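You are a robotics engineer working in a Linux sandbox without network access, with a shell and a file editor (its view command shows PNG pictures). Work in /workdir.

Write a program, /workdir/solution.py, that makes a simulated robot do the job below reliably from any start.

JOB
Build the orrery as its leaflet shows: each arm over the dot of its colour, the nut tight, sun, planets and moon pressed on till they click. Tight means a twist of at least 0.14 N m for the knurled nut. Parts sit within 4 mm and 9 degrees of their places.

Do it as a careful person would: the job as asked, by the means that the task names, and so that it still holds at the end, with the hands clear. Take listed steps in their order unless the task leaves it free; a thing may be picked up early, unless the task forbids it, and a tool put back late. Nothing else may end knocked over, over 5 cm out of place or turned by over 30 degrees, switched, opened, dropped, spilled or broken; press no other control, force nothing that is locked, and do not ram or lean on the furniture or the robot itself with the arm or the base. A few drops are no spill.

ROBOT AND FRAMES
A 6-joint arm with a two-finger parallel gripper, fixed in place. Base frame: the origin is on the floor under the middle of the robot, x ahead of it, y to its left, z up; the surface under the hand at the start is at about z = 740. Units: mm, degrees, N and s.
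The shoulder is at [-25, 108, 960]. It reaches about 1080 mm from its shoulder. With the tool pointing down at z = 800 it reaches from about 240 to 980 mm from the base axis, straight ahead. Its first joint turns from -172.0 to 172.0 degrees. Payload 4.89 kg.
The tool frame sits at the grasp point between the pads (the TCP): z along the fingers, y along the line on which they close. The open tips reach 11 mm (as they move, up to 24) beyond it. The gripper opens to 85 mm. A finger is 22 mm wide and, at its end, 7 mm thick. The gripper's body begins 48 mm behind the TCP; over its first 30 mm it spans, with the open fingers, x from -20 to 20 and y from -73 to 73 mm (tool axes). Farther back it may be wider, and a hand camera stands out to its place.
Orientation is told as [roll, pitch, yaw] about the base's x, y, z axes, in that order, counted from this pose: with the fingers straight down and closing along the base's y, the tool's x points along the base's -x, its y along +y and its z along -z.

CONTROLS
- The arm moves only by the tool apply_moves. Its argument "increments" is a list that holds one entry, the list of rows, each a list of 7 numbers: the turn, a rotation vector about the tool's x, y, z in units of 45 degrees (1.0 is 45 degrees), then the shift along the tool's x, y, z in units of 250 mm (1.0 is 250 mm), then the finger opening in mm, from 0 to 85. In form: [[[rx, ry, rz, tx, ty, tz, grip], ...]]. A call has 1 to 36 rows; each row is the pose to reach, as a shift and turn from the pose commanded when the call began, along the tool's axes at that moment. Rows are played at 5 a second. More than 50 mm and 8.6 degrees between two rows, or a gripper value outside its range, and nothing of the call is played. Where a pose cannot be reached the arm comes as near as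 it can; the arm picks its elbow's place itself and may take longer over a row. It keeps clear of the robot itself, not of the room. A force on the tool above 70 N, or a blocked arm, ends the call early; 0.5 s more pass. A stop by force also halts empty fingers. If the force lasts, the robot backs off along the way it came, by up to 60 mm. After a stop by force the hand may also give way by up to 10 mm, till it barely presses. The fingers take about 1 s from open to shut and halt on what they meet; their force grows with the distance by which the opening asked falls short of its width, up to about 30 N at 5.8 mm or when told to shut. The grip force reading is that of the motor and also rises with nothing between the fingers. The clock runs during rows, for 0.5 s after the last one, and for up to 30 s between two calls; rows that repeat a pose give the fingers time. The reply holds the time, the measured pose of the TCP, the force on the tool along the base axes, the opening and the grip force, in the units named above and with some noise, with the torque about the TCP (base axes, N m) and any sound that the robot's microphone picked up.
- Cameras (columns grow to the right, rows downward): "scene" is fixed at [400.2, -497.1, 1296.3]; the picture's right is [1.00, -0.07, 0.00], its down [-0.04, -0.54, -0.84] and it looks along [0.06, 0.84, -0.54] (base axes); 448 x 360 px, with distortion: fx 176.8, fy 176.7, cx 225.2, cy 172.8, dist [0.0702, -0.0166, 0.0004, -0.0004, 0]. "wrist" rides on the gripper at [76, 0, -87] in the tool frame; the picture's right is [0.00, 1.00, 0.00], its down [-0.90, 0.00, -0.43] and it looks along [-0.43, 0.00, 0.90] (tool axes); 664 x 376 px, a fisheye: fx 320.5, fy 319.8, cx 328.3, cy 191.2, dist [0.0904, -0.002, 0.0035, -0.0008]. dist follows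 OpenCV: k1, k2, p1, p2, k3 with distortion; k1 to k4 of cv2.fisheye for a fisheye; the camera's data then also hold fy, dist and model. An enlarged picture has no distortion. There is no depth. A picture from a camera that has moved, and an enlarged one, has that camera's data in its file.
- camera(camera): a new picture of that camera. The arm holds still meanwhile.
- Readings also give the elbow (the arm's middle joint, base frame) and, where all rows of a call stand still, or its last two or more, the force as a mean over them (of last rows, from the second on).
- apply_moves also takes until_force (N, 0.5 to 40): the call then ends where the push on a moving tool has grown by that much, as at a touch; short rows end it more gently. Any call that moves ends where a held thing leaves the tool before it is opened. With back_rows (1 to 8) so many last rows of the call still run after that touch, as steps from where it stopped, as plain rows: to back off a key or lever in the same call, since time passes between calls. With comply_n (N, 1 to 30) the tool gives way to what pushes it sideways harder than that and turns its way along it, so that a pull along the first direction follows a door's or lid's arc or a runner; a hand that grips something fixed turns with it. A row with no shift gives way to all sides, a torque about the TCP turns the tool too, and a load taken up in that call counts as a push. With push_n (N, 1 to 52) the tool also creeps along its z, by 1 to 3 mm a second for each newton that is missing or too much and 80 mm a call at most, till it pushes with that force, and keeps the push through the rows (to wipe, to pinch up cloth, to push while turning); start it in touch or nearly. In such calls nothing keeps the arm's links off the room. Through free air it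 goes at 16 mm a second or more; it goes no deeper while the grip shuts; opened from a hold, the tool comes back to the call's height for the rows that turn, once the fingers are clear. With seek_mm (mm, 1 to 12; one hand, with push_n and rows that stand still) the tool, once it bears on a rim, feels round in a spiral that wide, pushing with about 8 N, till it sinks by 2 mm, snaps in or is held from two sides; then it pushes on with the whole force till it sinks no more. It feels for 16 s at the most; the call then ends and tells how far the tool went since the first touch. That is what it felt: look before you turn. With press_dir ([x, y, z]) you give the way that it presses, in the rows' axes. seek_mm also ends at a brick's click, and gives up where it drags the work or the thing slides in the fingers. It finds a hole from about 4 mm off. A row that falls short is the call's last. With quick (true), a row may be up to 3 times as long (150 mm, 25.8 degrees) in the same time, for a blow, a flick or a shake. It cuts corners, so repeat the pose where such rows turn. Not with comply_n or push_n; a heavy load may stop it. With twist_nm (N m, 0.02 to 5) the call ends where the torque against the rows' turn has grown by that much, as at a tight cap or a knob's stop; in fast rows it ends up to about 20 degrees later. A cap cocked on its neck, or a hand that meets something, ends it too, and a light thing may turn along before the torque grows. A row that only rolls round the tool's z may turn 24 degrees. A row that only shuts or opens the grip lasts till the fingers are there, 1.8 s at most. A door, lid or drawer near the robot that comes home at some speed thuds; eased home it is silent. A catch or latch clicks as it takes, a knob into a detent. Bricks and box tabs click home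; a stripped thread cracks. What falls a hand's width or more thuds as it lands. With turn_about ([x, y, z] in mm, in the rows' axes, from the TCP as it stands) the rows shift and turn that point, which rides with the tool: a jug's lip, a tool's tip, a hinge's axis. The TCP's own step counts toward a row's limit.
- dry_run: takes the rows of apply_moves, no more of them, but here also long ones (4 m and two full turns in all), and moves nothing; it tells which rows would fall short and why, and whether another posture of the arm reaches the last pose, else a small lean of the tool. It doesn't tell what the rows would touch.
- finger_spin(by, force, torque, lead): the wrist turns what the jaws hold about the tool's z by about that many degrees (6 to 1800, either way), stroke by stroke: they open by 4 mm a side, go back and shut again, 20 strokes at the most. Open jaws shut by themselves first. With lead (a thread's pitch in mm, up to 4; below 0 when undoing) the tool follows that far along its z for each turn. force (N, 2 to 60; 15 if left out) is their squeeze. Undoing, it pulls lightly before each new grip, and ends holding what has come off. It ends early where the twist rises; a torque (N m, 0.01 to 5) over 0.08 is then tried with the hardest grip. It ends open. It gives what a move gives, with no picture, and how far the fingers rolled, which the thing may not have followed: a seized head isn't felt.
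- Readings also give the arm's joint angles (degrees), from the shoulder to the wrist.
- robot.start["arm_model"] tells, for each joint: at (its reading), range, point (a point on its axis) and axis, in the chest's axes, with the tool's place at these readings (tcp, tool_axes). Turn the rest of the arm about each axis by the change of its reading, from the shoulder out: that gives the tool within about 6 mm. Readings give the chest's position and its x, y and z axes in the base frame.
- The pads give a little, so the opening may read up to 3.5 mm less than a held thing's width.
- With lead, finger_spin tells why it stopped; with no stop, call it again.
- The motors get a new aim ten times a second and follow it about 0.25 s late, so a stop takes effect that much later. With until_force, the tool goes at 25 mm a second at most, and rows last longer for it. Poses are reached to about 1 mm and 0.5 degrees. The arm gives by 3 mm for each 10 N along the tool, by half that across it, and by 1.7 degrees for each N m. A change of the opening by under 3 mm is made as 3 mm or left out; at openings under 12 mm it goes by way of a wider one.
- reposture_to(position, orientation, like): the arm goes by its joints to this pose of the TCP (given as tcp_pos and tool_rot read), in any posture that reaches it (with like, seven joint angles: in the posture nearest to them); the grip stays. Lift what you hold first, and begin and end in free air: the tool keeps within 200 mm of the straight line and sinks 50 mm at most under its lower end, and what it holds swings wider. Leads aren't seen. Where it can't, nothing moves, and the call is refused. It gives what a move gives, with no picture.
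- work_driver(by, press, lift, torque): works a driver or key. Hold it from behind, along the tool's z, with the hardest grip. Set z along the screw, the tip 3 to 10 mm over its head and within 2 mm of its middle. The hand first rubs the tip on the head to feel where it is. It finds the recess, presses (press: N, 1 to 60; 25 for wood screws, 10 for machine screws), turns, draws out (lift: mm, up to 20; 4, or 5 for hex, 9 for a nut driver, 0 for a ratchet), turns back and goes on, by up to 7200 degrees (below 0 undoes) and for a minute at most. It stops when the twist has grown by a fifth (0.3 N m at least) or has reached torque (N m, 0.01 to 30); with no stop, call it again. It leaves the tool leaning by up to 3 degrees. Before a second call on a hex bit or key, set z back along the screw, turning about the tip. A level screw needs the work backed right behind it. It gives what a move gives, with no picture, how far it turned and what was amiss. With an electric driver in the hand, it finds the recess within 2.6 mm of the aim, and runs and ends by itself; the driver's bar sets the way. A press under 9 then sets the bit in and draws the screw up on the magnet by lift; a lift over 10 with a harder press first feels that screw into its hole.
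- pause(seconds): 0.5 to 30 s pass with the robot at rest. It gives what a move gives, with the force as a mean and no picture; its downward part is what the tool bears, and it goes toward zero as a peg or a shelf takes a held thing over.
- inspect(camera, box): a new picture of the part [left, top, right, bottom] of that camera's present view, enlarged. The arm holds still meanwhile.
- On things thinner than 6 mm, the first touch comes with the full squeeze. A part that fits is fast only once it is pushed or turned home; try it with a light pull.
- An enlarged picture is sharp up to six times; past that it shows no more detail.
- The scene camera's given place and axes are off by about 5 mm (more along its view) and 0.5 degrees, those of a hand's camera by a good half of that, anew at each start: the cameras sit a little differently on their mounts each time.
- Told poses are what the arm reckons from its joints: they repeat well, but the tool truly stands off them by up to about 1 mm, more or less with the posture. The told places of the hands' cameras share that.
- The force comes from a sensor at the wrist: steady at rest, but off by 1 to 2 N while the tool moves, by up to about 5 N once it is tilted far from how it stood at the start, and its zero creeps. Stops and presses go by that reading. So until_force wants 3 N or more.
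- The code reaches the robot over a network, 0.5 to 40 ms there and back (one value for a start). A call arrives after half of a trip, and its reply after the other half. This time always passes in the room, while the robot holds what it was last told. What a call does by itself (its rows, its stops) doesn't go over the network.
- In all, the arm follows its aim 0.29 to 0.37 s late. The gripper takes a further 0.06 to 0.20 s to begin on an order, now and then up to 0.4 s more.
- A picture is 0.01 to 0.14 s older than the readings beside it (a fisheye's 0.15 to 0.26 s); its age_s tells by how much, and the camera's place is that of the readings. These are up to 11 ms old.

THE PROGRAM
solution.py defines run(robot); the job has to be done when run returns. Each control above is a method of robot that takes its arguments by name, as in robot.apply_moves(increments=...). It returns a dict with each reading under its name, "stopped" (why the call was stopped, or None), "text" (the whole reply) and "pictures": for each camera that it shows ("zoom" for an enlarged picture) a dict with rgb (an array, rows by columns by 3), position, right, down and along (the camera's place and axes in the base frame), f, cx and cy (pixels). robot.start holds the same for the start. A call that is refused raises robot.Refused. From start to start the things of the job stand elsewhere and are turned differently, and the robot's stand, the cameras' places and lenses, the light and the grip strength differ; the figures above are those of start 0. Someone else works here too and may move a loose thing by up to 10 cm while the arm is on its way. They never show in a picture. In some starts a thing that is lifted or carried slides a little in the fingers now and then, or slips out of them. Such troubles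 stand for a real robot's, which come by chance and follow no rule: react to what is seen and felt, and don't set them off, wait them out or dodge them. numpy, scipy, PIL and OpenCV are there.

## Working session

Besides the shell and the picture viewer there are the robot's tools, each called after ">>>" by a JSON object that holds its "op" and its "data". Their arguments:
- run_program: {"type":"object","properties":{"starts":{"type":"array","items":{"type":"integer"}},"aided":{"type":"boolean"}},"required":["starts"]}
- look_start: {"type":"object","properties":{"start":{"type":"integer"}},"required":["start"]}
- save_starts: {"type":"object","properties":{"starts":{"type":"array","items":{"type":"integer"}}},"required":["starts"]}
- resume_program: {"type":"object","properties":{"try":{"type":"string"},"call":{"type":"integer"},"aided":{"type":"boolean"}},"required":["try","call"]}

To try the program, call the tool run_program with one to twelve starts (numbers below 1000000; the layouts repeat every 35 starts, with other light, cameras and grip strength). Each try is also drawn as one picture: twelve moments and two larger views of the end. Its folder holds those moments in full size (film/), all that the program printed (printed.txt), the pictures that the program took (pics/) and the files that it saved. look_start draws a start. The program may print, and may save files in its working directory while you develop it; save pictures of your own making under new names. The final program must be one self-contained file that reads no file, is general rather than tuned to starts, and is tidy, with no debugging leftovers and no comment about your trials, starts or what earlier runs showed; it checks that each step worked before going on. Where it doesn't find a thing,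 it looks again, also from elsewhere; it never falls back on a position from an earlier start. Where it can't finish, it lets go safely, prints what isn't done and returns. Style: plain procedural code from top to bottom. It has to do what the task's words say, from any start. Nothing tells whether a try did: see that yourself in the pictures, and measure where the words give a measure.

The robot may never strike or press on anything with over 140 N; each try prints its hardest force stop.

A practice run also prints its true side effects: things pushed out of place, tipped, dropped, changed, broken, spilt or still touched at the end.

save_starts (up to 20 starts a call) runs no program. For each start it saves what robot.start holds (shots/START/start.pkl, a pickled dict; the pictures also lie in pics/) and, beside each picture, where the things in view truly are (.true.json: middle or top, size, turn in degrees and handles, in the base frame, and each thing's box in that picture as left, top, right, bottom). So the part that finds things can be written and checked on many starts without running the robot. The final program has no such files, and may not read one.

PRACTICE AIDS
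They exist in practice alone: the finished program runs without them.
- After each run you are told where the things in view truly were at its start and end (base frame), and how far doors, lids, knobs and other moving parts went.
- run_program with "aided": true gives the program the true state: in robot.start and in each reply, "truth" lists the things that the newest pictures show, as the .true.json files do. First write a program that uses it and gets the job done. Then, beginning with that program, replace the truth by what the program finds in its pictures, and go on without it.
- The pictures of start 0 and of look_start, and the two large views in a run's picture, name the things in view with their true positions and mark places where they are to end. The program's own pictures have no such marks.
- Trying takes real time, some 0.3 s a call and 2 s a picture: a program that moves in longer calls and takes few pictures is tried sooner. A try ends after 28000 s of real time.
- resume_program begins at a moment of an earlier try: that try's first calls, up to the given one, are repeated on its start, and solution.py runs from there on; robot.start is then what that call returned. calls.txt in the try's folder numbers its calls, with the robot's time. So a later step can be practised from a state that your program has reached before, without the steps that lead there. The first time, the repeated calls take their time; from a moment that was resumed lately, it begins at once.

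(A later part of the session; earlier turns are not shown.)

>>> {"op": "run_program", "data": {"starts": [32,33,58,64,36,46,57,63]}}

```text
start 32: the program ran to its end; ended at 1720 s after 659 calls; force stops 0; side effects: none; picture: runs/038_start32/film.png
truly, at the start (base frame, mm): orrery base middle [606.0, 316.0, 812.0], turned -45.0 degrees; gear wheel middle [490.0, 131.0, 745.0], turned 101.0 degrees; purple arm middle [465.0, 450.0, 786.0], turned 52.0 degrees; orange arm middle [376.0, 298.0, 780.0], turned -8.0 degrees; red arm middle [367.0, 627.0, 774.0], turned -7.0 degrees; blue arm middle [446.0, 572.0, 768.0], turned -139.0 degrees; green arm middle [591.0, 504.0, 762.0], turned 139.0 degrees; black arm middle [493.0, 235.0, 756.0], turned 50.0 degrees; purple planet middle [938.0, 137.0, 755.0], turned 160.0 degrees; orange planet middle [692.0, 54.0, 755.0], turned -85.0 degrees; red planet middle [496.0, 150.0, 756.0], turned 40.0 degrees; blue planet middle [706.0, 243.0, 749.0], turned -20.0 degrees; white moon middle [596.0, 177.0, 746.0], turned -99.0 degrees; green planet middle [623.0, 86.0, 748.0], turned -152.0 degrees; black planet middle [830.0, 283.0, 746.0], turned -136.0 degrees; knurled nut middle [650.0, 59.0, 746.0], turned 127.0 degrees
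truly, at the end (base frame, mm): orrery base middle [606.0, 317.0, 812.0], turned -45.0 degrees; gear wheel middle [606.0, 317.0, 785.0], turned 74.0 degrees; purple arm middle [627.0, 384.0, 835.0], turned 73.0 degrees; orange arm middle [649.0, 274.0, 841.0], turned -45.0 degrees; red arm middle [559.0, 303.0, 850.0], turned -165.0 degrees; blue arm middle [660.0, 330.0, 852.0], turned 14.0 degrees; green arm middle [583.0, 340.0, 860.0], turned 135.0 degrees; black arm middle [598.0, 293.0, 866.0], turned -108.0 degrees; purple planet middle [649.0, 453.0, 887.0], turned -160.0 degrees; orange planet middle [694.0, 230.0, 891.0], turned 45.0 degrees; red planet middle [510.0, 290.0, 890.0], turned 17.0 degrees; blue planet middle [689.0, 338.0, 886.0], turned -99.0 degrees; white moon middle [720.0, 346.0, 881.0], turned -122.0 degrees; green planet middle [558.0, 365.0, 889.0], turned 89.0 degrees; black planet middle [590.0, 267.0, 886.0], turned -55.0 degrees; knurled nut middle [606.0, 317.0, 869.0], turned 3.0 degrees
The orrery is built.

start 33: the program ran to its end; ended at 1896 s after 737 calls; force stops 0; side effects: none; picture: runs/038_start33/film.png
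truly, at the start (base frame, mm): orrery base middle [650.0, 276.0, 812.0], turned -45.0 degrees; gear wheel middle [496.0, 141.0, 745.0], turned 170.0 degrees; purple arm middle [504.0, 308.0, 786.0], turned -138.0 degrees; orange arm middle [381.0, 345.0, 780.0], turned -61.0 degrees; red arm middle [440.0, 540.0, 774.0], turned -149.0 degrees; blue arm middle [467.0, 444.0, 768.0], turned 41.0 degrees; green arm middle [618.0, 541.0, 762.0], turned 156.0 degrees; black arm middle [708.0, 442.0, 756.0], turned -66.0 degrees; purple planet middle [624.0, 127.0, 755.0], turned -90.0 degrees; orange planet middle [843.0, 50.0, 753.0], turned 154.0 degrees; red planet middle [658.0, 70.0, 747.0], turned -59.0 degrees; blue planet middle [760.0, 9.0, 749.0], turned -117.0 degrees; white moon middle [564.0, 170.0, 746.0], turned 34.0 degrees; green planet middle [765.0, 320.0, 748.0], turned 137.0 degrees; black planet middle [908.0, 278.0, 746.0], turned 21.0 degrees; knurled nut middle [748.0, 187.0, 746.0], turned 178.0 degrees
truly, at the end (base frame, mm): orrery base middle [651.0, 276.0, 812.0], turned -45.0 degrees; gear wheel middle [650.0, 276.0, 785.0], turned -110.0 degrees; purple arm middle [670.0, 343.0, 835.0], turned 74.0 degrees; orange arm middle [694.0, 233.0, 841.0], turned -45.0 degrees; red arm middle [603.0, 263.0, 850.0], turned -166.0 degrees; blue arm middle [705.0, 288.0, 852.0], turned 13.0 degrees; green arm middle [628.0, 300.0, 860.0], turned 133.0 degrees; black arm middle [643.0, 252.0, 866.0], turned -108.0 degrees; purple planet middle [691.0, 413.0, 888.0], turned -131.0 degrees; orange planet middle [739.0, 189.0, 891.0], turned -152.0 degrees; red planet middle [554.0, 250.0, 890.0], turned 14.0 degrees; blue planet middle [734.0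, 295.0, 886.0], turned 5.0 degrees; white moon middle [765.0, 302.0, 881.0], turned 78.0 degrees; green planet middle [604.0, 326.0, 889.0], turned 155.0 degrees; black planet middle [634.0, 226.0, 886.0], turned 77.0 degrees; knurled nut middle [651.0, 276.0, 869.0], turned 58.0 degrees
Orange planet: it is hemmed in, so others go first.
Moon: the fingers did not close on the moon.
Moon: the fingers did not close on the moon.
The orrery is built.

start 58: the program ran to its end; ended at 2045 s after 774 calls; force stops 0; side effects: none; picture: runs/038_start58/film.png
truly, at the start (base frame, mm): orrery base middle [650.0, 276.0, 812.0], turned -45.0 degrees; gear wheel middle [523.0, 113.0, 745.0], turned 1.0 degrees; purple arm middle [442.0, 245.0, 786.0], turned 162.0 degrees; orange arm middle [430.0, 500.0, 780.0], turned 30.0 degrees; red arm middle [503.0, 630.0, 774.0], turned 175.0 degrees; blue arm middle [557.0, 359.0, 768.0], turned 52.0 degrees; green arm middle [625.0, 454.0, 762.0], turned -50.0 degrees; black arm middle [787.0, 225.0, 756.0], turned -138.0 degrees; purple planet middle [654.0, 79.0, 755.0], turned -20.0 degrees; orange planet middle [894.0, 241.0, 753.0], turned -144.0 degrees; red planet middle [541.0, 152.0, 747.0], turned -98.0 degrees; blue planet middle [619.0, 155.0, 749.0], turned 21.0 degrees; white moon middle [697.0, 125.0, 746.0], turned 63.0 degrees; green planet middle [761.0, 364.0, 748.0], turned -152.0 degrees; black planet middle [815.0, 345.0, 746.0], turned -91.0 degrees; yellow sun middle [793.0, 131.0, 767.0], turned 43.0 degrees
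truly, at the end (base frame, mm): orrery base middle [650.0, 276.0, 812.0], turned -45.0 degrees; gear wheel middle [650.0, 276.0, 785.0], turned -42.0 degrees; purple arm middle [670.0, 344.0, 835.0], turned 74.0 degrees; orange arm middle [693.0, 233.0, 841.0], turned -45.0 degrees; red arm middle [603.0, 263.0, 850.0], turned -165.0 degrees; blue arm middle [705.0, 289.0, 852.0], turned 14.0 degrees; green arm middle [628.0, 299.0, 861.0], turned 135.0 degrees; black arm middle [643.0, 252.0, 866.0], turned -108.0 degrees; purple planet middle [691.0, 414.0, 888.0], turned 98.0 degrees; orange planet middle [739.0, 189.0, 891.0], turned -147.0 degrees; red planet middle [554.0, 249.0, 889.0], turned -133.0 degrees; blue planet middle [734.0, 296.0, 886.0], turned -91.0 degrees; white moon middle [765.0, 304.0, 881.0], turned -162.0 degrees; green planet middle [603.0, 325.0, 889.0], turned 70.0 degrees; black planet middle [635.0, 226.0, 886.0], turned 111.0 degrees; knurled nut middle [650.0, 276.0, 869.0], turned -100.0 degrees
Sun: it is hemmed in, so others go first.
Black planet: the black planet is no longer in the fingers.
Black planet: the fingers did not close on the black planet.
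Green planet: the green planet is no longer in the fingers.
Blue planet: the blue planet did not slide down its pin.
The orrery is built.

start 64: the program ran to its end; ended at 1726 s after 693 calls; force stops 0; side effects: none; picture: runs/038_start64/film.png
truly, at the start (base frame, mm): orrery base middle [686.0, 241.0, 812.0], turned -45.0 degrees; gear wheel middle [614.0, 115.0, 745.0], turned -128.0 degrees; purple arm middle [505.0, 355.0, 786.0], turned 142.0 degrees; orange arm middle [520.0, 497.0, 780.0], turned -136.0 degrees; red arm middle [333.0, 381.0, 774.0], turned 34.0 degrees; blue arm middle [424.0, 179.0, 768.0], turned -84.0 degrees; green arm middle [675.0, 489.0, 762.0], turned -122.0 degrees; black arm middle [751.0, 367.0, 756.0], turned 50.0 degrees; purple planet middle [890.0, 171.0, 767.0], turned 171.0 degrees; orange planet middle [800.0, -30.0, 753.0], turned -49.0 degrees; red planet middle [802.0, 188.0, 759.0], turned 161.0 degrees; blue planet middle [731.0, 1.0, 749.0], turned 174.0 degrees; knurled nut middle [549.0, 192.0, 746.0], turned -74.0 degrees; yellow sun middle [613.0, 111.0, 765.0], turned 167.0 degrees; green candle middle [262.0, 403.0, 795.0], turned -45.0 degrees; green candle middle [219.0, 361.0, 795.0], turned -45.0 degrees
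truly, at the end (base frame, mm): orrery base middle [658.0, 254.0, 812.0], turned -45.0 degrees; gear wheel middle [658.0, 254.0, 785.0], turned -43.0 degrees; purple arm middle [678.0, 322.0, 835.0], turned 74.0 degrees; orange arm middle [701.0, 211.0, 841.0], turned -45.0 degrees; red arm middle [611.0, 241.0, 849.0], turned -165.0 degrees; blue arm middle [712.0, 268.0, 852.0], turned 14.0 degrees; green arm middle [635.0, 278.0, 860.0], turned 135.0 degrees; black arm middle [650.0, 231.0, 866.0], turned -108.0 degrees; purple planet middle [699.0, 392.0, 888.0], turned -109.0 degrees; orange planet middle [746.0, 167.0, 891.0], turned -69.0 degrees; red planet middle [561.0, 227.0, 889.0], turned 164.0 degrees; blue planet middle [741.0, 275.0, 886.0], turned -125.0 degrees; white moon middle [772.0, 283.0, 881.0], turned 132.0 degrees; green planet middle [611.0, 303.0, 889.0], turned -135.0 degrees; black planet middle [642.0, 205.0, 886.0], turned -138.0 degrees; knurled nut middle [658.0, 254.0, 869.0], turned 146.0 degrees
Sun: it is hemmed in, so others go first.
Red planet: it is hemmed in, so others go first.
The orrery is built.

start 36: the program ran to its end; ended at 1677 s after 643 calls; force stops 0; side effects: none; picture: runs/038_start36/film.png
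truly, at the start (base frame, mm): orrery base middle [757.0, 311.0, 812.0], turned -45.0 degrees; gear wheel middle [731.0, 75.0, 745.0], turned 78.0 degrees; purple arm middle [737.0, 497.0, 786.0], turned 56.0 degrees; orange arm middle [507.0, 531.0, 780.0], turned 24.0 degrees; red arm middle [605.0, 640.0, 774.0], turned -64.0 degrees; blue arm middle [502.0, 405.0, 768.0], turned 37.0 degrees; green arm middle [822.0, 442.0, 762.0], turned 117.0 degrees; black arm middle [568.0, 199.0, 756.0], turned 61.0 degrees; orange planet middle [891.0, 283.0, 753.0], turned 17.0 degrees; blue planet middle [658.0, 263.0, 749.0], turned -39.0 degrees; white moon middle [755.0, 152.0, 746.0], turned -94.0 degrees; green planet middle [815.0, 167.0, 748.0], turned 48.0 degrees; knurled nut middle [676.0, 189.0, 746.0], turned 147.0 degrees; yellow sun middle [696.0, 118.0, 756.0], turned -108.0 degrees; green candle middle [290.0, 431.0, 795.0], turned -45.0 degrees; green candle middle [332.0, 474.0, 795.0], turned -45.0 degrees
truly, at the end (base frame, mm): orrery base middle [756.0, 311.0, 812.0], turned -45.0 degrees; gear wheel middle [756.0, 311.0, 785.0], turned -45.0 degrees; purple arm middle [776.0, 379.0, 835.0], turned 74.0 degrees; orange arm middle [800.0, 269.0, 841.0], turned -45.0 degrees; red arm middle [709.0, 298.0, 850.0], turned -165.0 degrees; blue arm middle [811.0, 324.0, 852.0], turned 14.0 degrees; green arm middle [734.0, 335.0, 860.0], turned 134.0 degrees; black arm middle [749.0, 288.0, 866.0], turned -108.0 degrees; purple planet middle [797.0, 449.0, 888.0], turned -39.0 degrees; orange planet middle [845.0, 224.0, 891.0], turned -140.0 degrees; red planet middle [660.0, 284.0, 889.0], turned -60.0 degrees; blue planet middle [840.0, 331.0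, 886.0], turned -96.0 degrees; white moon middle [871.0, 339.0, 881.0], turned -91.0 degrees; green planet middle [709.0, 360.0, 889.0], turned -127.0 degrees; black planet middle [741.0, 262.0, 886.0], turned 0.0 degrees; knurled nut middle [756.0, 311.0, 869.0], turned 87.0 degrees
The orrery is built.

start 46: the program ran to its end; ended at 1747 s after 670 calls; force stops 0; side effects: none; picture: runs/038_start46/film.png
truly, at the start (base frame, mm): orrery base middle [700.0, -297.0, 812.0], turned -135.0 degrees; gear wheel middle [442.0, -237.0, 745.0], turned 37.0 degrees; purple arm middle [711.0, -58.0, 786.0], turned 174.0 degrees; orange arm middle [775.0, 69.0, 780.0], turned -36.0 degrees; red arm middle [1005.0, -197.0, 774.0], turned 5.0 degrees; blue arm middle [911.0, -290.0, 768.0], turned 171.0 degrees; green arm middle [567.0, -148.0, 762.0], turned -158.0 degrees; black arm middle [814.0, -142.0, 756.0], turned -120.0 degrees; purple planet middle [591.0, -363.0, 755.0], turned -24.0 degrees; orange planet middle [510.0, -448.0, 764.0], turned -99.0 degrees; red planet middle [737.0, -518.0, 747.0], turned -85.0 degrees; blue planet middle [784.0, -478.0, 749.0], turned 167.0 degrees; white moon middle [628.0, -589.0, 746.0], turned 94.0 degrees; green planet middle [534.0, -300.0, 748.0], turned -49.0 degrees; black planet middle [692.0, -489.0, 746.0], turned 158.0 degrees; knurled nut middle [826.0, -414.0, 746.0], turned 29.0 degrees
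truly, at the end (base frame, mm): orrery base middle [700.0, -297.0, 812.0], turned -135.0 degrees; gear wheel middle [700.0, -297.0, 785.0], turned -16.0 degrees; purple arm middle [767.0, -317.0, 835.0], turned -17.0 degrees; orange arm middle [657.0, -340.0, 841.0], turned -135.0 degrees; red arm middle [687.0, -250.0, 849.0], turned 105.0 degrees; blue arm middle [714.0, -351.0, 853.0], turned -76.0 degrees; green arm middle [723.0, -274.0, 861.0], turned 45.0 degrees; black arm middle [677.0, -290.0, 866.0], turned 164.0 degrees; purple planet middle [837.0, -339.0, 888.0], turned 140.0 degrees; orange planet middle [612.0, -385.0, 890.0], turned -18.0 degrees; red planet middle [673.0, -200.0, 889.0], turned 74.0 degrees; blue planet middle [721.0, -380.0, 887.0], turned 44.0 degrees; white moon middle [729.0, -411.0, 881.0], turned -77.0 degrees; green planet middle [748.0, -249.0, 889.0], turned 150.0 degrees; black planet middle [650.0, -282.0, 886.0], turned -140.0 degrees; knurled nut middle [700.0, -297.0, 869.0], turned 133.0 degrees
Orange planet: it is hemmed in, so others go first.
Purple planet: the purple planet has turned in the fingers.
The orrery is built.

start 57: the program ran to its end; ended at 1829 s after 702 calls; force stops 0; side effects: none; picture: runs/038_start57/film.png
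truly, at the start (base frame, mm): orrery base middle [486.0, 642.0, 812.0], turned 134.0 degrees; gear wheel middle [294.0, 465.0, 745.0], turned -130.0 degrees; purple arm middle [286.0, 950.0, 786.0], turned -9.0 degrees; orange arm middle [108.0, 800.0, 780.0], turned 25.0 degrees; red arm middle [310.0, 758.0, 774.0], turned -132.0 degrees; blue arm middle [166.0, 745.0, 768.0], turned 42.0 degrees; green arm middle [374.0, 565.0, 762.0], turned -70.0 degrees; black arm middle [279.0, 584.0, 756.0], turned -142.0 degrees; purple planet middle [635.0, 445.0, 755.0], turned 62.0 degrees; orange planet middle [635.0, 570.0, 753.0], turned 103.0 degrees; red planet middle [562.0, 500.0, 759.0], turned -24.0 degrees; blue planet middle [428.0, 344.0, 749.0], turned 18.0 degrees; white moon middle [431.0, 486.0, 746.0], turned 145.0 degrees; green planet middle [713.0, 532.0, 748.0], turned -148.0 degrees; black planet middle [375.0, 484.0, 746.0], turned -76.0 degrees; knurled nut middle [749.0, 482.0, 746.0], turned -30.0 degrees
truly, at the end (base frame, mm): orrery base middle [487.0, 642.0, 812.0], turned 134.0 degrees; gear wheel middle [487.0, 642.0, 785.0], turned -169.0 degrees; purple arm middle [465.0, 575.0, 835.0], turned -107.0 degrees; orange arm middle [444.0, 685.0, 841.0], turned 134.0 degrees; red arm middle [534.0, 654.0, 850.0], turned 14.0 degrees; blue arm middle [432.0, 630.0, 852.0], turned -167.0 degrees; green arm middle [509.0, 618.0, 860.0], turned -47.0 degrees; black arm middle [494.0, 666.0, 866.0], turned 72.0 degrees; purple planet middle [442.0, 506.0, 888.0], turned -59.0 degrees; orange planet middle [400.0, 730.0, 891.0], turned 65.0 degrees; red planet middle [583.0, 667.0, 890.0], turned 176.0 degrees; blue planet middle [403.0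, 624.0, 886.0], turned 55.0 degrees; white moon middle [372.0, 617.0, 881.0], turned 17.0 degrees; green planet middle [533.0, 592.0, 889.0], turned -147.0 degrees; black planet middle [503.0, 692.0, 886.0], turned 124.0 degrees; knurled nut middle [487.0, 642.0, 869.0], turned -11.0 degrees
Sun: it is hemmed in, so others go first.
Red planet: it is hemmed in, so others go first.
The orrery is built.

start 63: the program ran to its end; ended at 1853 s after 693 calls; force stops 0; side effects: none; picture: runs/038_start63/film.png
truly, at the start (base frame, mm): orrery base middle [652.0, 357.0, 812.0], turned -41.0 degrees; gear wheel middle [699.0, 517.0, 745.0], turned 45.0 degrees; purple arm middle [515.0, 462.0, 786.0], turned 40.0 degrees; orange arm middle [424.0, 529.0, 780.0], turned 41.0 degrees; red arm middle [494.0, 676.0, 774.0], turned 94.0 degrees; blue arm middle [515.0, 550.0, 768.0], turned -136.0 degrees; green arm middle [542.0, 212.0, 762.0], turned 2.0 degrees; black arm middle [442.0, 289.0, 756.0], turned 179.0 degrees; purple planet middle [798.0, 387.0, 755.0], turned -24.0 degrees; orange planet middle [711.0, 192.0, 753.0], turned -54.0 degrees; white moon middle [537.0, 416.0, 746.0], turned 82.0 degrees; black planet middle [667.0, 131.0, 746.0], turned -55.0 degrees; yellow sun middle [849.0, 142.0, 761.0], turned -131.0 degrees; green candle middle [311.0, 594.0, 795.0], turned -45.0 degrees; green candle middle [269.0, 552.0, 795.0], turned -45.0 degrees; green candle middle [226.0, 509.0, 795.0], turned -45.0 degrees
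truly, at the end (base frame, mm): orrery base middle [652.0, 357.0, 812.0], turned -40.0 degrees; gear wheel middle [652.0, 357.0, 785.0], turned 80.0 degrees; purple arm middle [665.0, 426.0, 835.0], turned 80.0 degrees; orange arm middle [698.0, 318.0, 841.0], turned -41.0 degrees; red arm middle [605.0, 342.0, 849.0], turned -162.0 degrees; blue arm middle [705.0, 375.0, 852.0], turned 19.0 degrees; green arm middle [627.0, 379.0, 860.0], turned 139.0 degrees; black arm middle [647.0, 333.0, 866.0], turned -101.0 degrees; purple planet middle [679.0, 498.0, 888.0], turned -121.0 degrees; orange planet middle [746.0, 277.0, 891.0], turned -136.0 degrees; red planet middle [557.0, 325.0, 889.0], turned 55.0 degrees; blue planet middle [733.0, 384.0, 886.0], turned 52.0 degrees; white moon middle [763.0, 395.0, 881.0], turned 128.0 degrees; green planet middle [601.0, 402.0, 888.0], turned -48.0 degrees; black planet middle [642.0, 306.0, 886.0], turned -94.0 degrees; knurled nut middle [652.0, 357.0, 869.0], turned 32.0 degrees
Sun: it is hemmed in, so others go first.
Red planet: it is hemmed in, so others go first.
Moon: the fingers did not close on the moon.
Black planet: the fingers did not close on the black planet.
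Moon: the fingers did not close on the moon.
The orrery is built.
```

```bash
cd /workdir && cmp solution.py /tmp/final_038.py && cmp solution.py runs/038_start32/solution.py && echo same && ls runs/038_start32/film && for n in 32 33 58 64 36 46 57 63; do ls runs/038_start$n/pics/*.png | sort -t/ -k4 -n | tail -1; done; python - <<'EOF'
import cv2,numpy as np
ims=[]
for n in (32,33,58,64,36,46,57,63):
    im=cv2.imread(f'/workdir/runs/038_start{n}/film.png')[600:,640:]
    cv2.putText(im,str(n),(8,390),0,1,(255,255,255),2); ims.append(im)
cv2.imwrite('/tmp/m.png',np.vstack([np.hstack(ims[i:i+2]) for i in range(0,8,2)]))
EOF
```

```text
same
00_0s.png
01_41s.png
02_112s.png
03_171s.png
04_252s.png
05_395s.png
06_556s.png
07_864s.png
08_1016s.png
09_1188s.png
10_1470s.png
11_1720s.png
runs/038_start32/pics/706_zoom.png
runs/038_start33/pics/785_zoom.png
runs/038_start58/pics/823_zoom.png
runs/038_start64/pics/741_zoom.png
runs/038_start36/pics/690_zoom.png
runs/038_start46/pics/715_zoom.png
runs/038_start57/pics/750_zoom.png
runs/038_start63/pics/742_zoom.png
```

View /tmp/m.png

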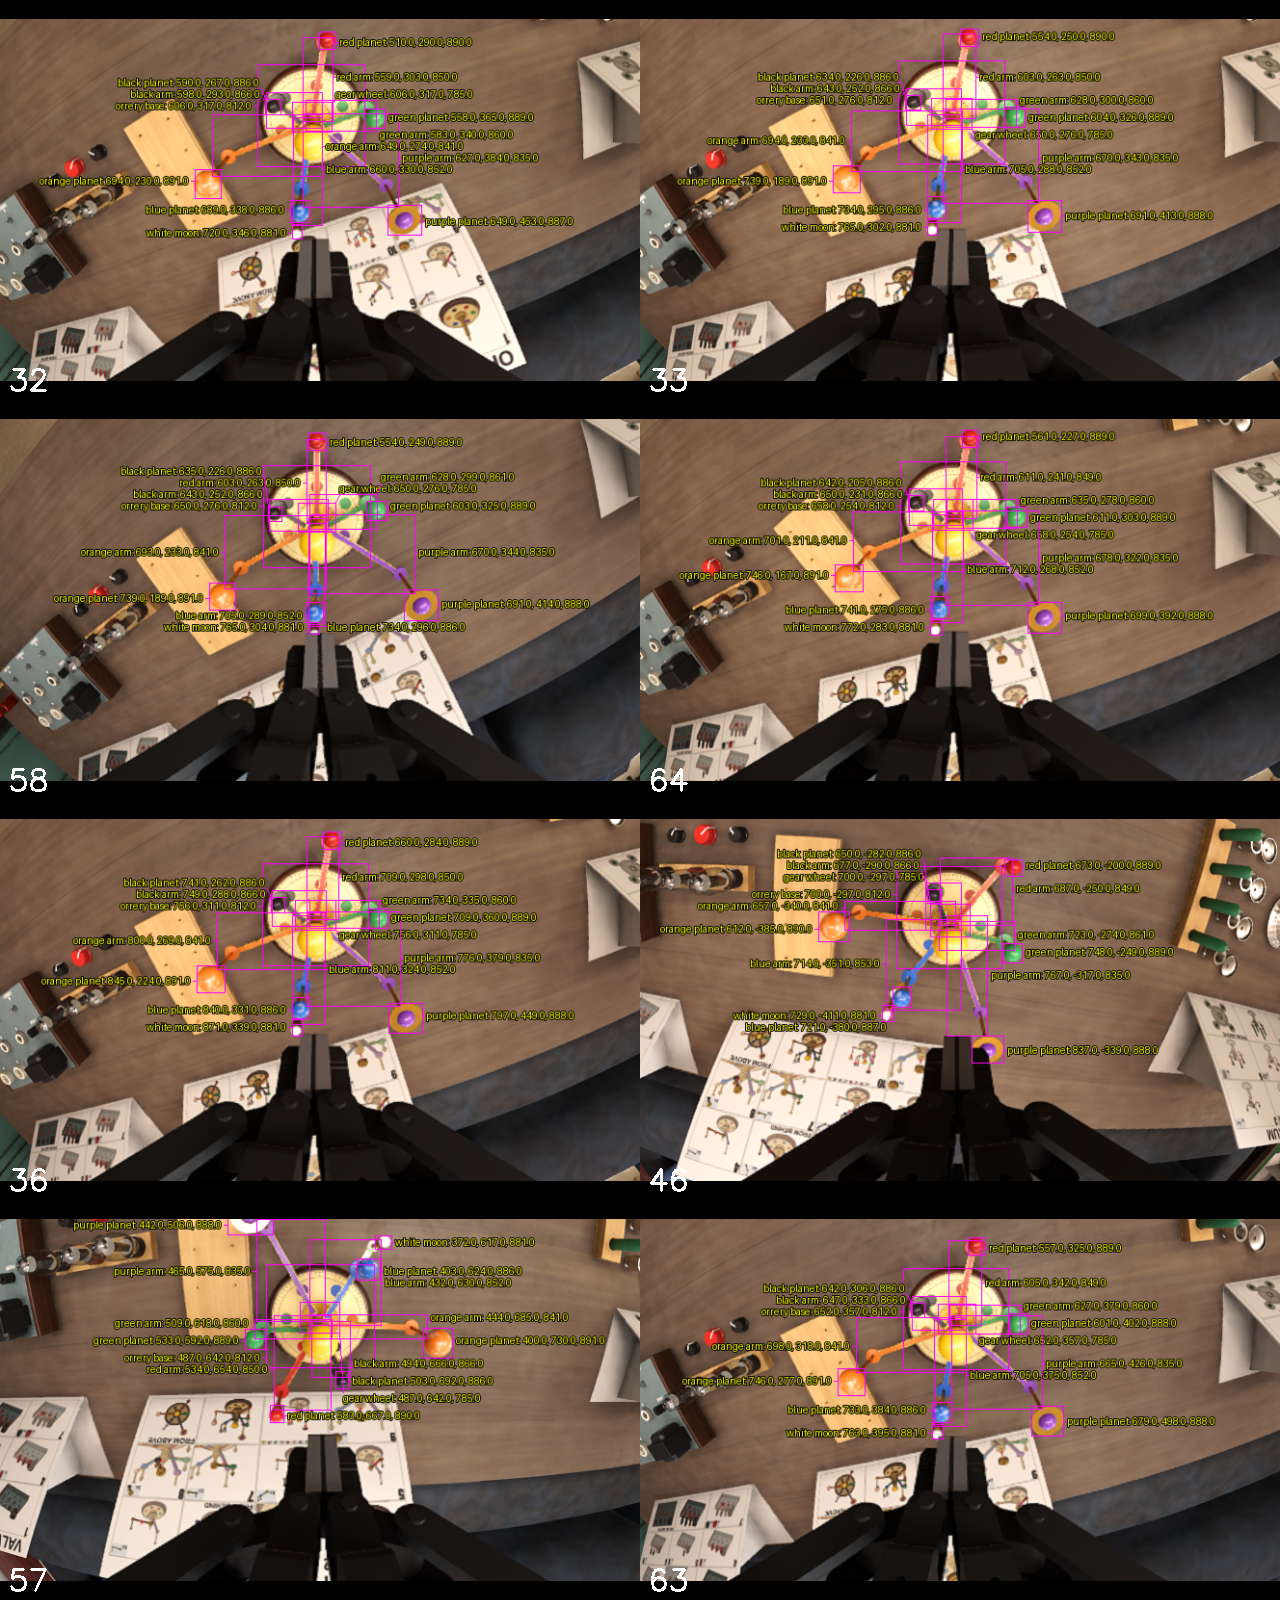

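>>> {"op": "run_program", "data": {"starts": [70,73,75,77,79,83,85,87]}}

```text
start 70: the program ran to its end; ended at 2117 s after 876 calls; force stops 0; side effects: none; picture: runs/039_start70/film.png
truly, at the start (base frame, mm): orrery base middle [776.0, 249.0, 812.0], turned -34.0 degrees; gear wheel middle [683.0, 10.0, 745.0], turned -117.0 degrees; purple arm middle [672.0, 343.0, 786.0], turned 32.0 degrees; orange arm middle [481.0, 239.0, 780.0], turned -47.0 degrees; red arm middle [510.0, 421.0, 774.0], turned 44.0 degrees; blue arm middle [634.0, 429.0, 768.0], turned 21.0 degrees; green arm middle [915.0, 297.0, 762.0], turned -45.0 degrees; black arm middle [604.0, 206.0, 756.0], turned -142.0 degrees; purple planet middle [671.0, 64.0, 755.0], turned 78.0 degrees; orange planet middle [888.0, -3.0, 765.0], turned -91.0 degrees; red planet middle [947.0, 213.0, 747.0], turned -102.0 degrees; blue planet middle [1033.0, 84.0, 761.0], turned -141.0 degrees; white moon middle [917.0, 174.0, 746.0], turned -8.0 degrees; green planet middle [803.0, 39.0, 748.0], turned 170.0 degrees; black planet middle [774.0, -30.0, 746.0], turned 139.0 degrees; knurled nut middle [805.0, 412.0, 746.0], turned 7.0 degrees
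truly, at the end (base frame, mm): orrery base middle [776.0, 249.0, 812.0], turned -34.0 degrees; gear wheel middle [776.0, 249.0, 785.0], turned -37.0 degrees; purple arm middle [783.0, 319.0, 835.0], turned 85.0 degrees; orange arm middle [827.0, 215.0, 841.0], turned -34.0 degrees; red arm middle [732.0, 227.0, 850.0], turned -154.0 degrees; blue arm middle [827.0, 272.0, 852.0], turned 24.0 degrees; green arm middle [750.0, 268.0, 860.0], turned 145.0 degrees; black arm middle [774.0, 224.0, 866.0], turned -97.0 degrees; purple planet middle [790.0, 391.0, 888.0], turned -2.0 degrees; orange planet middle [880.0, 180.0, 891.0], turned 148.0 degrees; red planet middle [687.0, 204.0, 889.0], turned -62.0 degrees; blue planet middle [855.0, 284.0, 886.0], turned -17.0 degrees; white moon middle [884.0, 297.0, 881.0], turned -14.0 degrees; green planet middle [721.0, 288.0, 889.0], turned 148.0 degrees; black planet middle [770.0, 197.0, 886.0], turned 81.0 degrees; knurled nut middle [776.0, 249.0, 869.0], turned -1.0 degrees
Orange planet: the orange planet is no longer in the fingers.
Red planet: the red planet is no longer in the fingers.
Blue planet: it is hemmed in, so others go first.
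Black planet: the fingers did not close on the black planet.
Black arm: the black arm is no longer in the fingers.
Nut: the nut is no longer in the fingers.
The orrery is built.

start 73: the program ran to its end; ended at 1854 s after 687 calls; force stops 0; side effects: none; picture: runs/039_start73/film.png
truly, at the start (base frame, mm): orrery base middle [637.0, 284.0, 812.0], turned -45.0 degrees; gear wheel middle [686.0, -115.0, 745.0], turned -147.0 degrees; purple arm middle [524.0, 403.0, 786.0], turned 72.0 degrees; orange arm middle [442.0, 460.0, 780.0], turned -149.0 degrees; red arm middle [429.0, 570.0, 774.0], turned 45.0 degrees; blue arm middle [443.0, 236.0, 768.0], turned -32.0 degrees; green arm middle [724.0, 456.0, 762.0], turned -140.0 degrees; black arm middle [789.0, 335.0, 756.0], turned 97.0 degrees; purple planet middle [581.0, 155.0, 755.0], turned -75.0 degrees; orange planet middle [637.0, -91.0, 752.0], turned -58.0 degrees; red planet middle [743.0, -56.0, 747.0], turned 82.0 degrees; blue planet middle [927.0, 115.0, 749.0], turned -172.0 degrees; white moon middle [831.0, 255.0, 746.0], turned -103.0 degrees; black planet middle [720.0, 366.0, 746.0], turned 3.0 degrees; knurled nut middle [586.0, 513.0, 746.0], turned -38.0 degrees; yellow sun middle [707.0, 229.0, 758.0], turned 177.0 degrees
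truly, at the end (base frame, mm): orrery base middle [636.0, 284.0, 812.0], turned -45.0 degrees; gear wheel middle [636.0, 284.0, 785.0], turned -106.0 degrees; purple arm middle [657.0, 351.0, 835.0], turned 74.0 degrees; orange arm middle [680.0, 242.0, 841.0], turned -45.0 degrees; red arm middle [589.0, 272.0, 850.0], turned -166.0 degrees; blue arm middle [691.0, 296.0, 853.0], turned 13.0 degrees; green arm middle [614.0, 308.0, 860.0], turned 133.0 degrees; black arm middle [628.0, 260.0, 866.0], turned -109.0 degrees; purple planet middle [678.0, 421.0, 887.0], turned 164.0 degrees; orange planet middle [725.0, 198.0, 891.0], turned -36.0 degrees; red planet middle [539.0, 259.0, 889.0], turned -170.0 degrees; blue planet middle [749.0, 324.0, 749.0], turned -62.0 degrees; white moon middle [751.0, 310.0, 881.0], turned -133.0 degrees; green planet middle [591.0, 334.0, 888.0], turned -121.0 degrees; black planet middle [620.0, 234.0, 886.0], turned 9.0 degrees; knurled nut middle [636.0, 284.0, 869.0], turned -139.0 degrees
Red planet: the fingers did not close on the red planet.
Blue planet: the blue planet is not on its pin.
Blue planet: the hand met something on its way down.
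Blue planet: the hand met something on its way down.
Blue planet: the hand met something on its way down.
Blue planet: the hand met something on its way down.
Not mounted: blue planet.

start 75: the program ran to its end; ended at 2088 s after 824 calls; force stops 0; side effects: none; picture: runs/039_start75/film.png
truly, at the start (base frame, mm): orrery base middle [656.0, 392.0, 812.0], turned -48.0 degrees; gear wheel middle [632.0, 93.0, 745.0], turned 168.0 degrees; purple arm middle [546.0, 262.0, 786.0], turned -85.0 degrees; orange arm middle [436.0, 385.0, 780.0], turned 128.0 degrees; red arm middle [417.0, 554.0, 774.0], turned 73.0 degrees; blue arm middle [528.0, 534.0, 768.0], turned 36.0 degrees; green arm middle [614.0, 666.0, 762.0], turned -76.0 degrees; black arm middle [708.0, 570.0, 756.0], turned 130.0 degrees; purple planet middle [713.0, 203.0, 755.0], turned 121.0 degrees; orange planet middle [1002.0, 224.0, 753.0], turned 153.0 degrees; blue planet middle [981.0, 291.0, 749.0], turned 76.0 degrees; knurled nut middle [879.0, 397.0, 746.0], turned 76.0 degrees; yellow sun middle [748.0, 481.0, 756.0], turned 176.0 degrees; green candle middle [219.0, 502.0, 795.0], turned -45.0 degrees; green candle middle [262.0, 544.0, 795.0], turned -45.0 degrees; sconce middle [161.0, 546.0, 759.0], turned -45.0 degrees
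truly, at the end (base frame, mm): orrery base middle [656.0, 392.0, 812.0], turned -48.0 degrees; gear wheel middle [656.0, 393.0, 785.0], turned -168.0 degrees; purple arm middle [679.0, 459.0, 835.0], turned 71.0 degrees; orange arm middle [697.0, 348.0, 841.0], turned -48.0 degrees; red arm middle [608.0, 381.0, 849.0], turned -168.0 degrees; blue arm middle [711.0, 403.0, 852.0], turned 11.0 degrees; green arm middle [635.0, 417.0, 861.0], turned 131.0 degrees; black arm middle [648.0, 369.0, 866.0], turned -110.0 degrees; purple planet middle [703.0, 528.0, 888.0], turned 162.0 degrees; orange planet middle [740.0, 301.0, 890.0], turned -165.0 degrees; red planet middle [558.0, 370.0, 889.0], turned 46.0 degrees; blue planet middle [740.0, 408.0, 886.0], turned -21.0 degrees; white moon middle [772.0, 414.0, 881.0], turned 19.0 degrees; green planet middle [612.0, 444.0, 889.0], turned -136.0 degrees; black planet middle [639.0, 344.0, 886.0], turned 131.0 degrees; knurled nut middle [656.0, 392.0, 869.0], turned 71.0 degrees
Moon: it is hemmed in, so others go first.
Green planet: it is hemmed in, so others go first.
Green planet: the green planet is no longer in the fingers.
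Green arm: the fingers did not close on the green arm.
Orange planet: the orange planet is no longer in the fingers.
The orrery is built.

start 77: the program ran to its end; ended at 1619 s after 619 calls; force stops 0; side effects: none; picture: runs/039_start77/film.png
truly, at the start (base frame, mm): orrery base middle [503.0, 526.0, 812.0], turned -43.0 degrees; gear wheel middle [822.0, 294.0, 745.0], turned 72.0 degrees; purple arm middle [399.0, 345.0, 786.0], turned -19.0 degrees; orange arm middle [305.0, 696.0, 780.0], turned 39.0 degrees; red arm middle [237.0, 716.0, 774.0], turned 43.0 degrees; blue arm middle [230.0, 540.0, 768.0], turned 47.0 degrees; green arm middle [461.0, 693.0, 762.0], turned 109.0 degrees; black arm middle [266.0, 427.0, 756.0], turned 169.0 degrees; purple planet middle [737.0, 513.0, 755.0], turned 147.0 degrees; orange planet middle [679.0, 482.0, 753.0], turned -10.0 degrees; red planet middle [583.0, 188.0, 747.0], turned -25.0 degrees; blue planet middle [805.0, 263.0, 752.0], turned -16.0 degrees; white moon middle [817.0, 404.0, 746.0], turned -36.0 degrees; green planet middle [762.0, 275.0, 748.0], turned 24.0 degrees; black planet middle [534.0, 647.0, 746.0], turned 93.0 degrees; knurled nut middle [646.0, 597.0, 746.0], turned -165.0 degrees
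truly, at the end (base frame, mm): orrery base middle [503.0, 526.0, 812.0], turned -43.0 degrees; gear wheel middle [503.0, 526.0, 785.0], turned -165.0 degrees; purple arm middle [522.0, 594.0, 835.0], turned 74.0 degrees; orange arm middle [547.0, 484.0, 841.0], turned -44.0 degrees; red arm middle [456.0, 513.0, 850.0], turned -164.0 degrees; blue arm middle [557.0, 541.0, 852.0], turned 16.0 degrees; green arm middle [480.0, 549.0, 860.0], turned 136.0 degrees; black arm middle [496.0, 502.0, 866.0], turned -106.0 degrees; purple planet middle [543.0, 664.0, 888.0], turned 126.0 degrees; orange planet middle [593.0, 441.0, 891.0], turned -152.0 degrees; red planet middle [407.0, 498.0, 889.0], turned 37.0 degrees; blue planet middle [586.0, 549.0, 886.0], turned 83.0 degrees; white moon middle [616.0, 558.0, 881.0], turned 102.0 degrees; green planet middle [454.0, 573.0, 889.0], turned -37.0 degrees; black planet middle [489.0, 476.0, 886.0], turned -164.0 degrees; knurled nut middle [503.0, 526.0, 869.0], turned -124.0 degrees
Blue planet: it is hemmed in, so others go first.
The orrery is built.

start 79: the program ran to its end; ended at 1653 s after 649 calls; force stops 0; side effects: none; picture: runs/039_start79/film.png
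truly, at the start (base frame, mm): orrery base middle [536.0, 495.0, 812.0], turned -152.0 degrees; gear wheel middle [282.0, 407.0, 745.0], turned -24.0 degrees; purple arm middle [337.0, 569.0, 786.0], turned 44.0 degrees; orange arm middle [425.0, 765.0, 780.0], turned 23.0 degrees; red arm middle [218.0, 624.0, 774.0], turned 27.0 degrees; blue arm middle [318.0, 621.0, 768.0], turned 46.0 degrees; green arm middle [501.0, 695.0, 762.0], turned -97.0 degrees; black arm middle [395.0, 551.0, 756.0], turned 31.0 degrees; purple planet middle [547.0, 255.0, 755.0], turned -62.0 degrees; orange planet middle [748.0, 479.0, 753.0], turned -43.0 degrees; red planet middle [411.0, 439.0, 747.0], turned -153.0 degrees; blue planet middle [569.0, 354.0, 749.0], turned 39.0 degrees; white moon middle [729.0, 412.0, 758.0], turned 130.0 degrees; green planet middle [732.0, 532.0, 748.0], turned -128.0 degrees; black planet middle [802.0, 254.0, 746.0], turned 130.0 degrees; knurled nut middle [735.0, 502.0, 746.0], turned 92.0 degrees
truly, at the end (base frame, mm): orrery base middle [536.0, 495.0, 812.0], turned -152.0 degrees; gear wheel middle [536.0, 495.0, 785.0], turned 86.0 degrees; purple arm middle [595.0, 456.0, 835.0], turned -33.0 degrees; orange arm middle [483.0, 466.0, 841.0], turned -152.0 degrees; red arm middle [537.0, 544.0, 850.0], turned 88.0 degrees; blue arm middle [532.0, 439.0, 852.0], turned -93.0 degrees; green arm middle [565.0, 510.0, 860.0], turned 27.0 degrees; black arm middle [516.0, 509.0, 866.0], turned 144.0 degrees; purple planet middle [655.0, 415.0, 888.0], turned -82.0 degrees; orange planet middle [428.0, 435.0, 891.0], turned -146.0 degrees; red planet middle [539.0, 595.0, 890.0], turned -67.0 degrees; blue planet middle [530.0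, 409.0, 886.0], turned 59.0 degrees; white moon middle [529.0, 378.0, 881.0], turned 62.0 degrees; green planet middle [597.0, 525.0, 889.0], turned 49.0 degrees; black planet middle [494.0, 525.0, 886.0], turned -51.0 degrees; knurled nut middle [536.0, 495.0, 869.0], turned 104.0 degrees
Moon: it is hemmed in, so others go first.
Green planet: it is hemmed in, so others go first.
The orrery is built.

start 83: the program ran to its end; ended at 1747 s after 675 calls; force stops 0; side effects: none; picture: runs/039_start83/film.png
truly, at the start (base frame, mm): orrery base middle [698.0, 267.0, 812.0], turned -49.0 degrees; gear wheel middle [759.0, 151.0, 745.0], turned -33.0 degrees; purple arm middle [580.0, 386.0, 786.0], turned 39.0 degrees; orange arm middle [485.0, 481.0, 780.0], turned 73.0 degrees; red arm middle [464.0, 173.0, 774.0], turned 147.0 degrees; blue arm middle [558.0, 439.0, 768.0], turned 48.0 degrees; green arm middle [523.0, 256.0, 762.0], turned -134.0 degrees; black arm middle [636.0, 96.0, 756.0], turned -88.0 degrees; purple planet middle [760.0, 115.0, 758.0], turned 153.0 degrees; blue planet middle [791.0, 401.0, 749.0], turned -86.0 degrees; green planet middle [803.0, 29.0, 748.0], turned 36.0 degrees; black planet middle [880.0, 384.0, 746.0], turned -8.0 degrees; yellow sun middle [602.0, 171.0, 756.0], turned 146.0 degrees; green candle middle [339.0, 481.0, 795.0], turned -45.0 degrees; green candle middle [297.0, 438.0, 795.0], turned -45.0 degrees; green candle middle [382.0, 523.0, 795.0], turned -45.0 degrees
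truly, at the end (base frame, mm): orrery base middle [698.0, 267.0, 812.0], turned -49.0 degrees; gear wheel middle [698.0, 267.0, 785.0], turned 10.0 degrees; purple arm middle [724.0, 332.0, 835.0], turned 69.0 degrees; orange arm middle [738.0, 221.0, 841.0], turned -50.0 degrees; red arm middle [650.0, 257.0, 850.0], turned -169.0 degrees; blue arm middle [753.0, 276.0, 852.0], turned 10.0 degrees; green arm middle [678.0, 292.0, 860.0], turned 130.0 degrees; black arm middle [689.0, 244.0, 866.0], turned -112.0 degrees; purple planet middle [751.0, 400.0, 888.0], turned -78.0 degrees; orange planet middle [780.0, 173.0, 891.0], turned 42.0 degrees; red planet middle [600.0, 248.0, 890.0], turned -124.0 degrees; blue planet middle [783.0, 281.0, 886.0], turned -89.0 degrees; white moon middle [814.0, 287.0, 881.0], turned -106.0 degrees; green planet middle [655.0, 319.0, 889.0], turned -23.0 degrees; black planet middle [679.0, 219.0, 886.0], turned -3.0 degrees; knurled nut middle [698.0, 267.0, 869.0], turned -66.0 degrees
Orange planet: it is hemmed in, so others go first.
Red planet: it is hemmed in, so others go first.
The orrery is built.

start 85: the program ran to its end; ended at 1964 s after 725 calls; force stops 0; side effects: none; picture: runs/039_start85/film.png
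truly, at the start (base frame, mm): orrery base middle [764.0, 231.0, 812.0], turned -47.0 degrees; gear wheel middle [643.0, -107.0, 745.0], turned -142.0 degrees; purple arm middle [601.0, 285.0, 786.0], turned 51.0 degrees; orange arm middle [524.0, 429.0, 780.0], turned 35.0 degrees; red arm middle [504.0, 207.0, 774.0], turned -57.0 degrees; blue arm middle [537.0, 339.0, 768.0], turned 30.0 degrees; green arm middle [676.0, 425.0, 762.0], turned 149.0 degrees; black arm middle [572.0, 75.0, 756.0], turned 129.0 degrees; purple planet middle [799.0, 86.0, 755.0], turned -67.0 degrees; orange planet middle [962.0, 177.0, 753.0], turned 26.0 degrees; red planet middle [920.0, 254.0, 747.0], turned 156.0 degrees; blue planet middle [766.0, 20.0, 749.0], turned -62.0 degrees; white moon middle [1031.0, 139.0, 746.0], turned 3.0 degrees; green planet middle [881.0, 144.0, 748.0], turned -92.0 degrees; knurled nut middle [683.0, 146.0, 746.0], turned -105.0 degrees; yellow sun middle [813.0, -68.0, 756.0], turned 82.0 degrees
truly, at the end (base frame, mm): orrery base middle [763.0, 230.0, 812.0], turned -47.0 degrees; gear wheel middle [763.0, 230.0, 785.0], turned -45.0 degrees; purple arm middle [785.0, 297.0, 835.0], turned 72.0 degrees; orange arm middle [804.0, 186.0, 841.0], turned -48.0 degrees; red arm middle [716.0, 219.0, 850.0], turned -168.0 degrees; blue arm middle [818.0, 241.0, 852.0], turned 12.0 degrees; green arm middle [742.0, 255.0, 860.0], turned 132.0 degrees; black arm middle [755.0, 207.0, 866.0], turned -110.0 degrees; purple planet middle [808.0, 366.0, 888.0], turned -29.0 degrees; orange planet middle [848.0, 140.0, 891.0], turned -41.0 degrees; red planet middle [666.0, 208.0, 890.0], turned 107.0 degrees; blue planet middle [848.0, 247.0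, 886.0], turned 9.0 degrees; white moon middle [879.0, 253.0, 881.0], turned -81.0 degrees; green planet middle [718.0, 281.0, 889.0], turned -39.0 degrees; black planet middle [746.0, 181.0, 886.0], turned 159.0 degrees; knurled nut middle [763.0, 230.0, 869.0], turned -152.0 degrees
Red planet: the fingers did not close on the red planet.
Moon: the fingers did not close on the moon.
Black planet: it is hemmed in, so others go first.
Gear: the gear is no longer in the fingers.
Blue arm: the blue arm is no longer in the fingers.
The orrery is built.

start 87: the program ran to its end; ended at 1910 s after 730 calls; force stops 0; side effects: none; picture: runs/039_start87/film.png
truly, at the start (base frame, mm): orrery base middle [782.0, 202.0, 812.0], turned -51.0 degrees; gear wheel middle [769.0, 20.0, 745.0], turned 158.0 degrees; purple arm middle [734.0, 374.0, 786.0], turned 44.0 degrees; orange arm middle [633.0, 376.0, 780.0], turned 55.0 degrees; red arm middle [558.0, 428.0, 774.0], turned 62.0 degrees; blue arm middle [613.0, 143.0, 768.0], turned 144.0 degrees; green arm middle [852.0, 399.0, 762.0], turned 38.0 degrees; black arm middle [620.0, 251.0, 756.0], turned -161.0 degrees; purple planet middle [1060.0, 177.0, 755.0], turned -15.0 degrees; orange planet middle [905.0, 140.0, 753.0], turned -43.0 degrees; red planet middle [719.0, 43.0, 747.0], turned -105.0 degrees; blue planet middle [1051.0, 26.0, 749.0], turned 147.0 degrees; white moon middle [836.0, 72.0, 746.0], turned 146.0 degrees; green planet middle [874.0, 296.0, 748.0], turned -145.0 degrees; yellow sun middle [841.0, -10.0, 756.0], turned -13.0 degrees; planet board middle [960.0, 55.0, 749.0], turned -45.0 degrees
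truly, at the end (base frame, mm): orrery base middle [782.0, 202.0, 812.0], turned -51.0 degrees; gear wheel middle [782.0, 202.0, 785.0], turned 4.0 degrees; purple arm middle [809.0, 266.0, 835.0], turned 68.0 degrees; orange arm middle [820.0, 155.0, 841.0], turned -51.0 degrees; red arm middle [734.0, 193.0, 850.0], turned -171.0 degrees; blue arm middle [837.0, 209.0, 852.0], turned 8.0 degrees; green arm middle [762.0, 227.0, 860.0], turned 128.0 degrees; black arm middle [772.0, 179.0, 866.0], turned -114.0 degrees; purple planet middle [837.0, 334.0, 888.0], turned -164.0 degrees; orange planet middle [861.0, 106.0, 890.0], turned 95.0 degrees; red planet middle [683.0, 185.0, 889.0], turned -138.0 degrees; blue planet middle [867.0, 213.0, 886.0], turned -144.0 degrees; white moon middle [899.0, 218.0, 881.0], turned 38.0 degrees; green planet middle [740.0, 255.0, 889.0], turned 42.0 degrees; black planet middle [761.0, 154.0, 886.0], turned 36.0 degrees; knurled nut middle [782.0, 202.0, 869.0], turned -48.0 degrees
Green planet: the green planet is no longer in the fingers.
The orrery is built.
```

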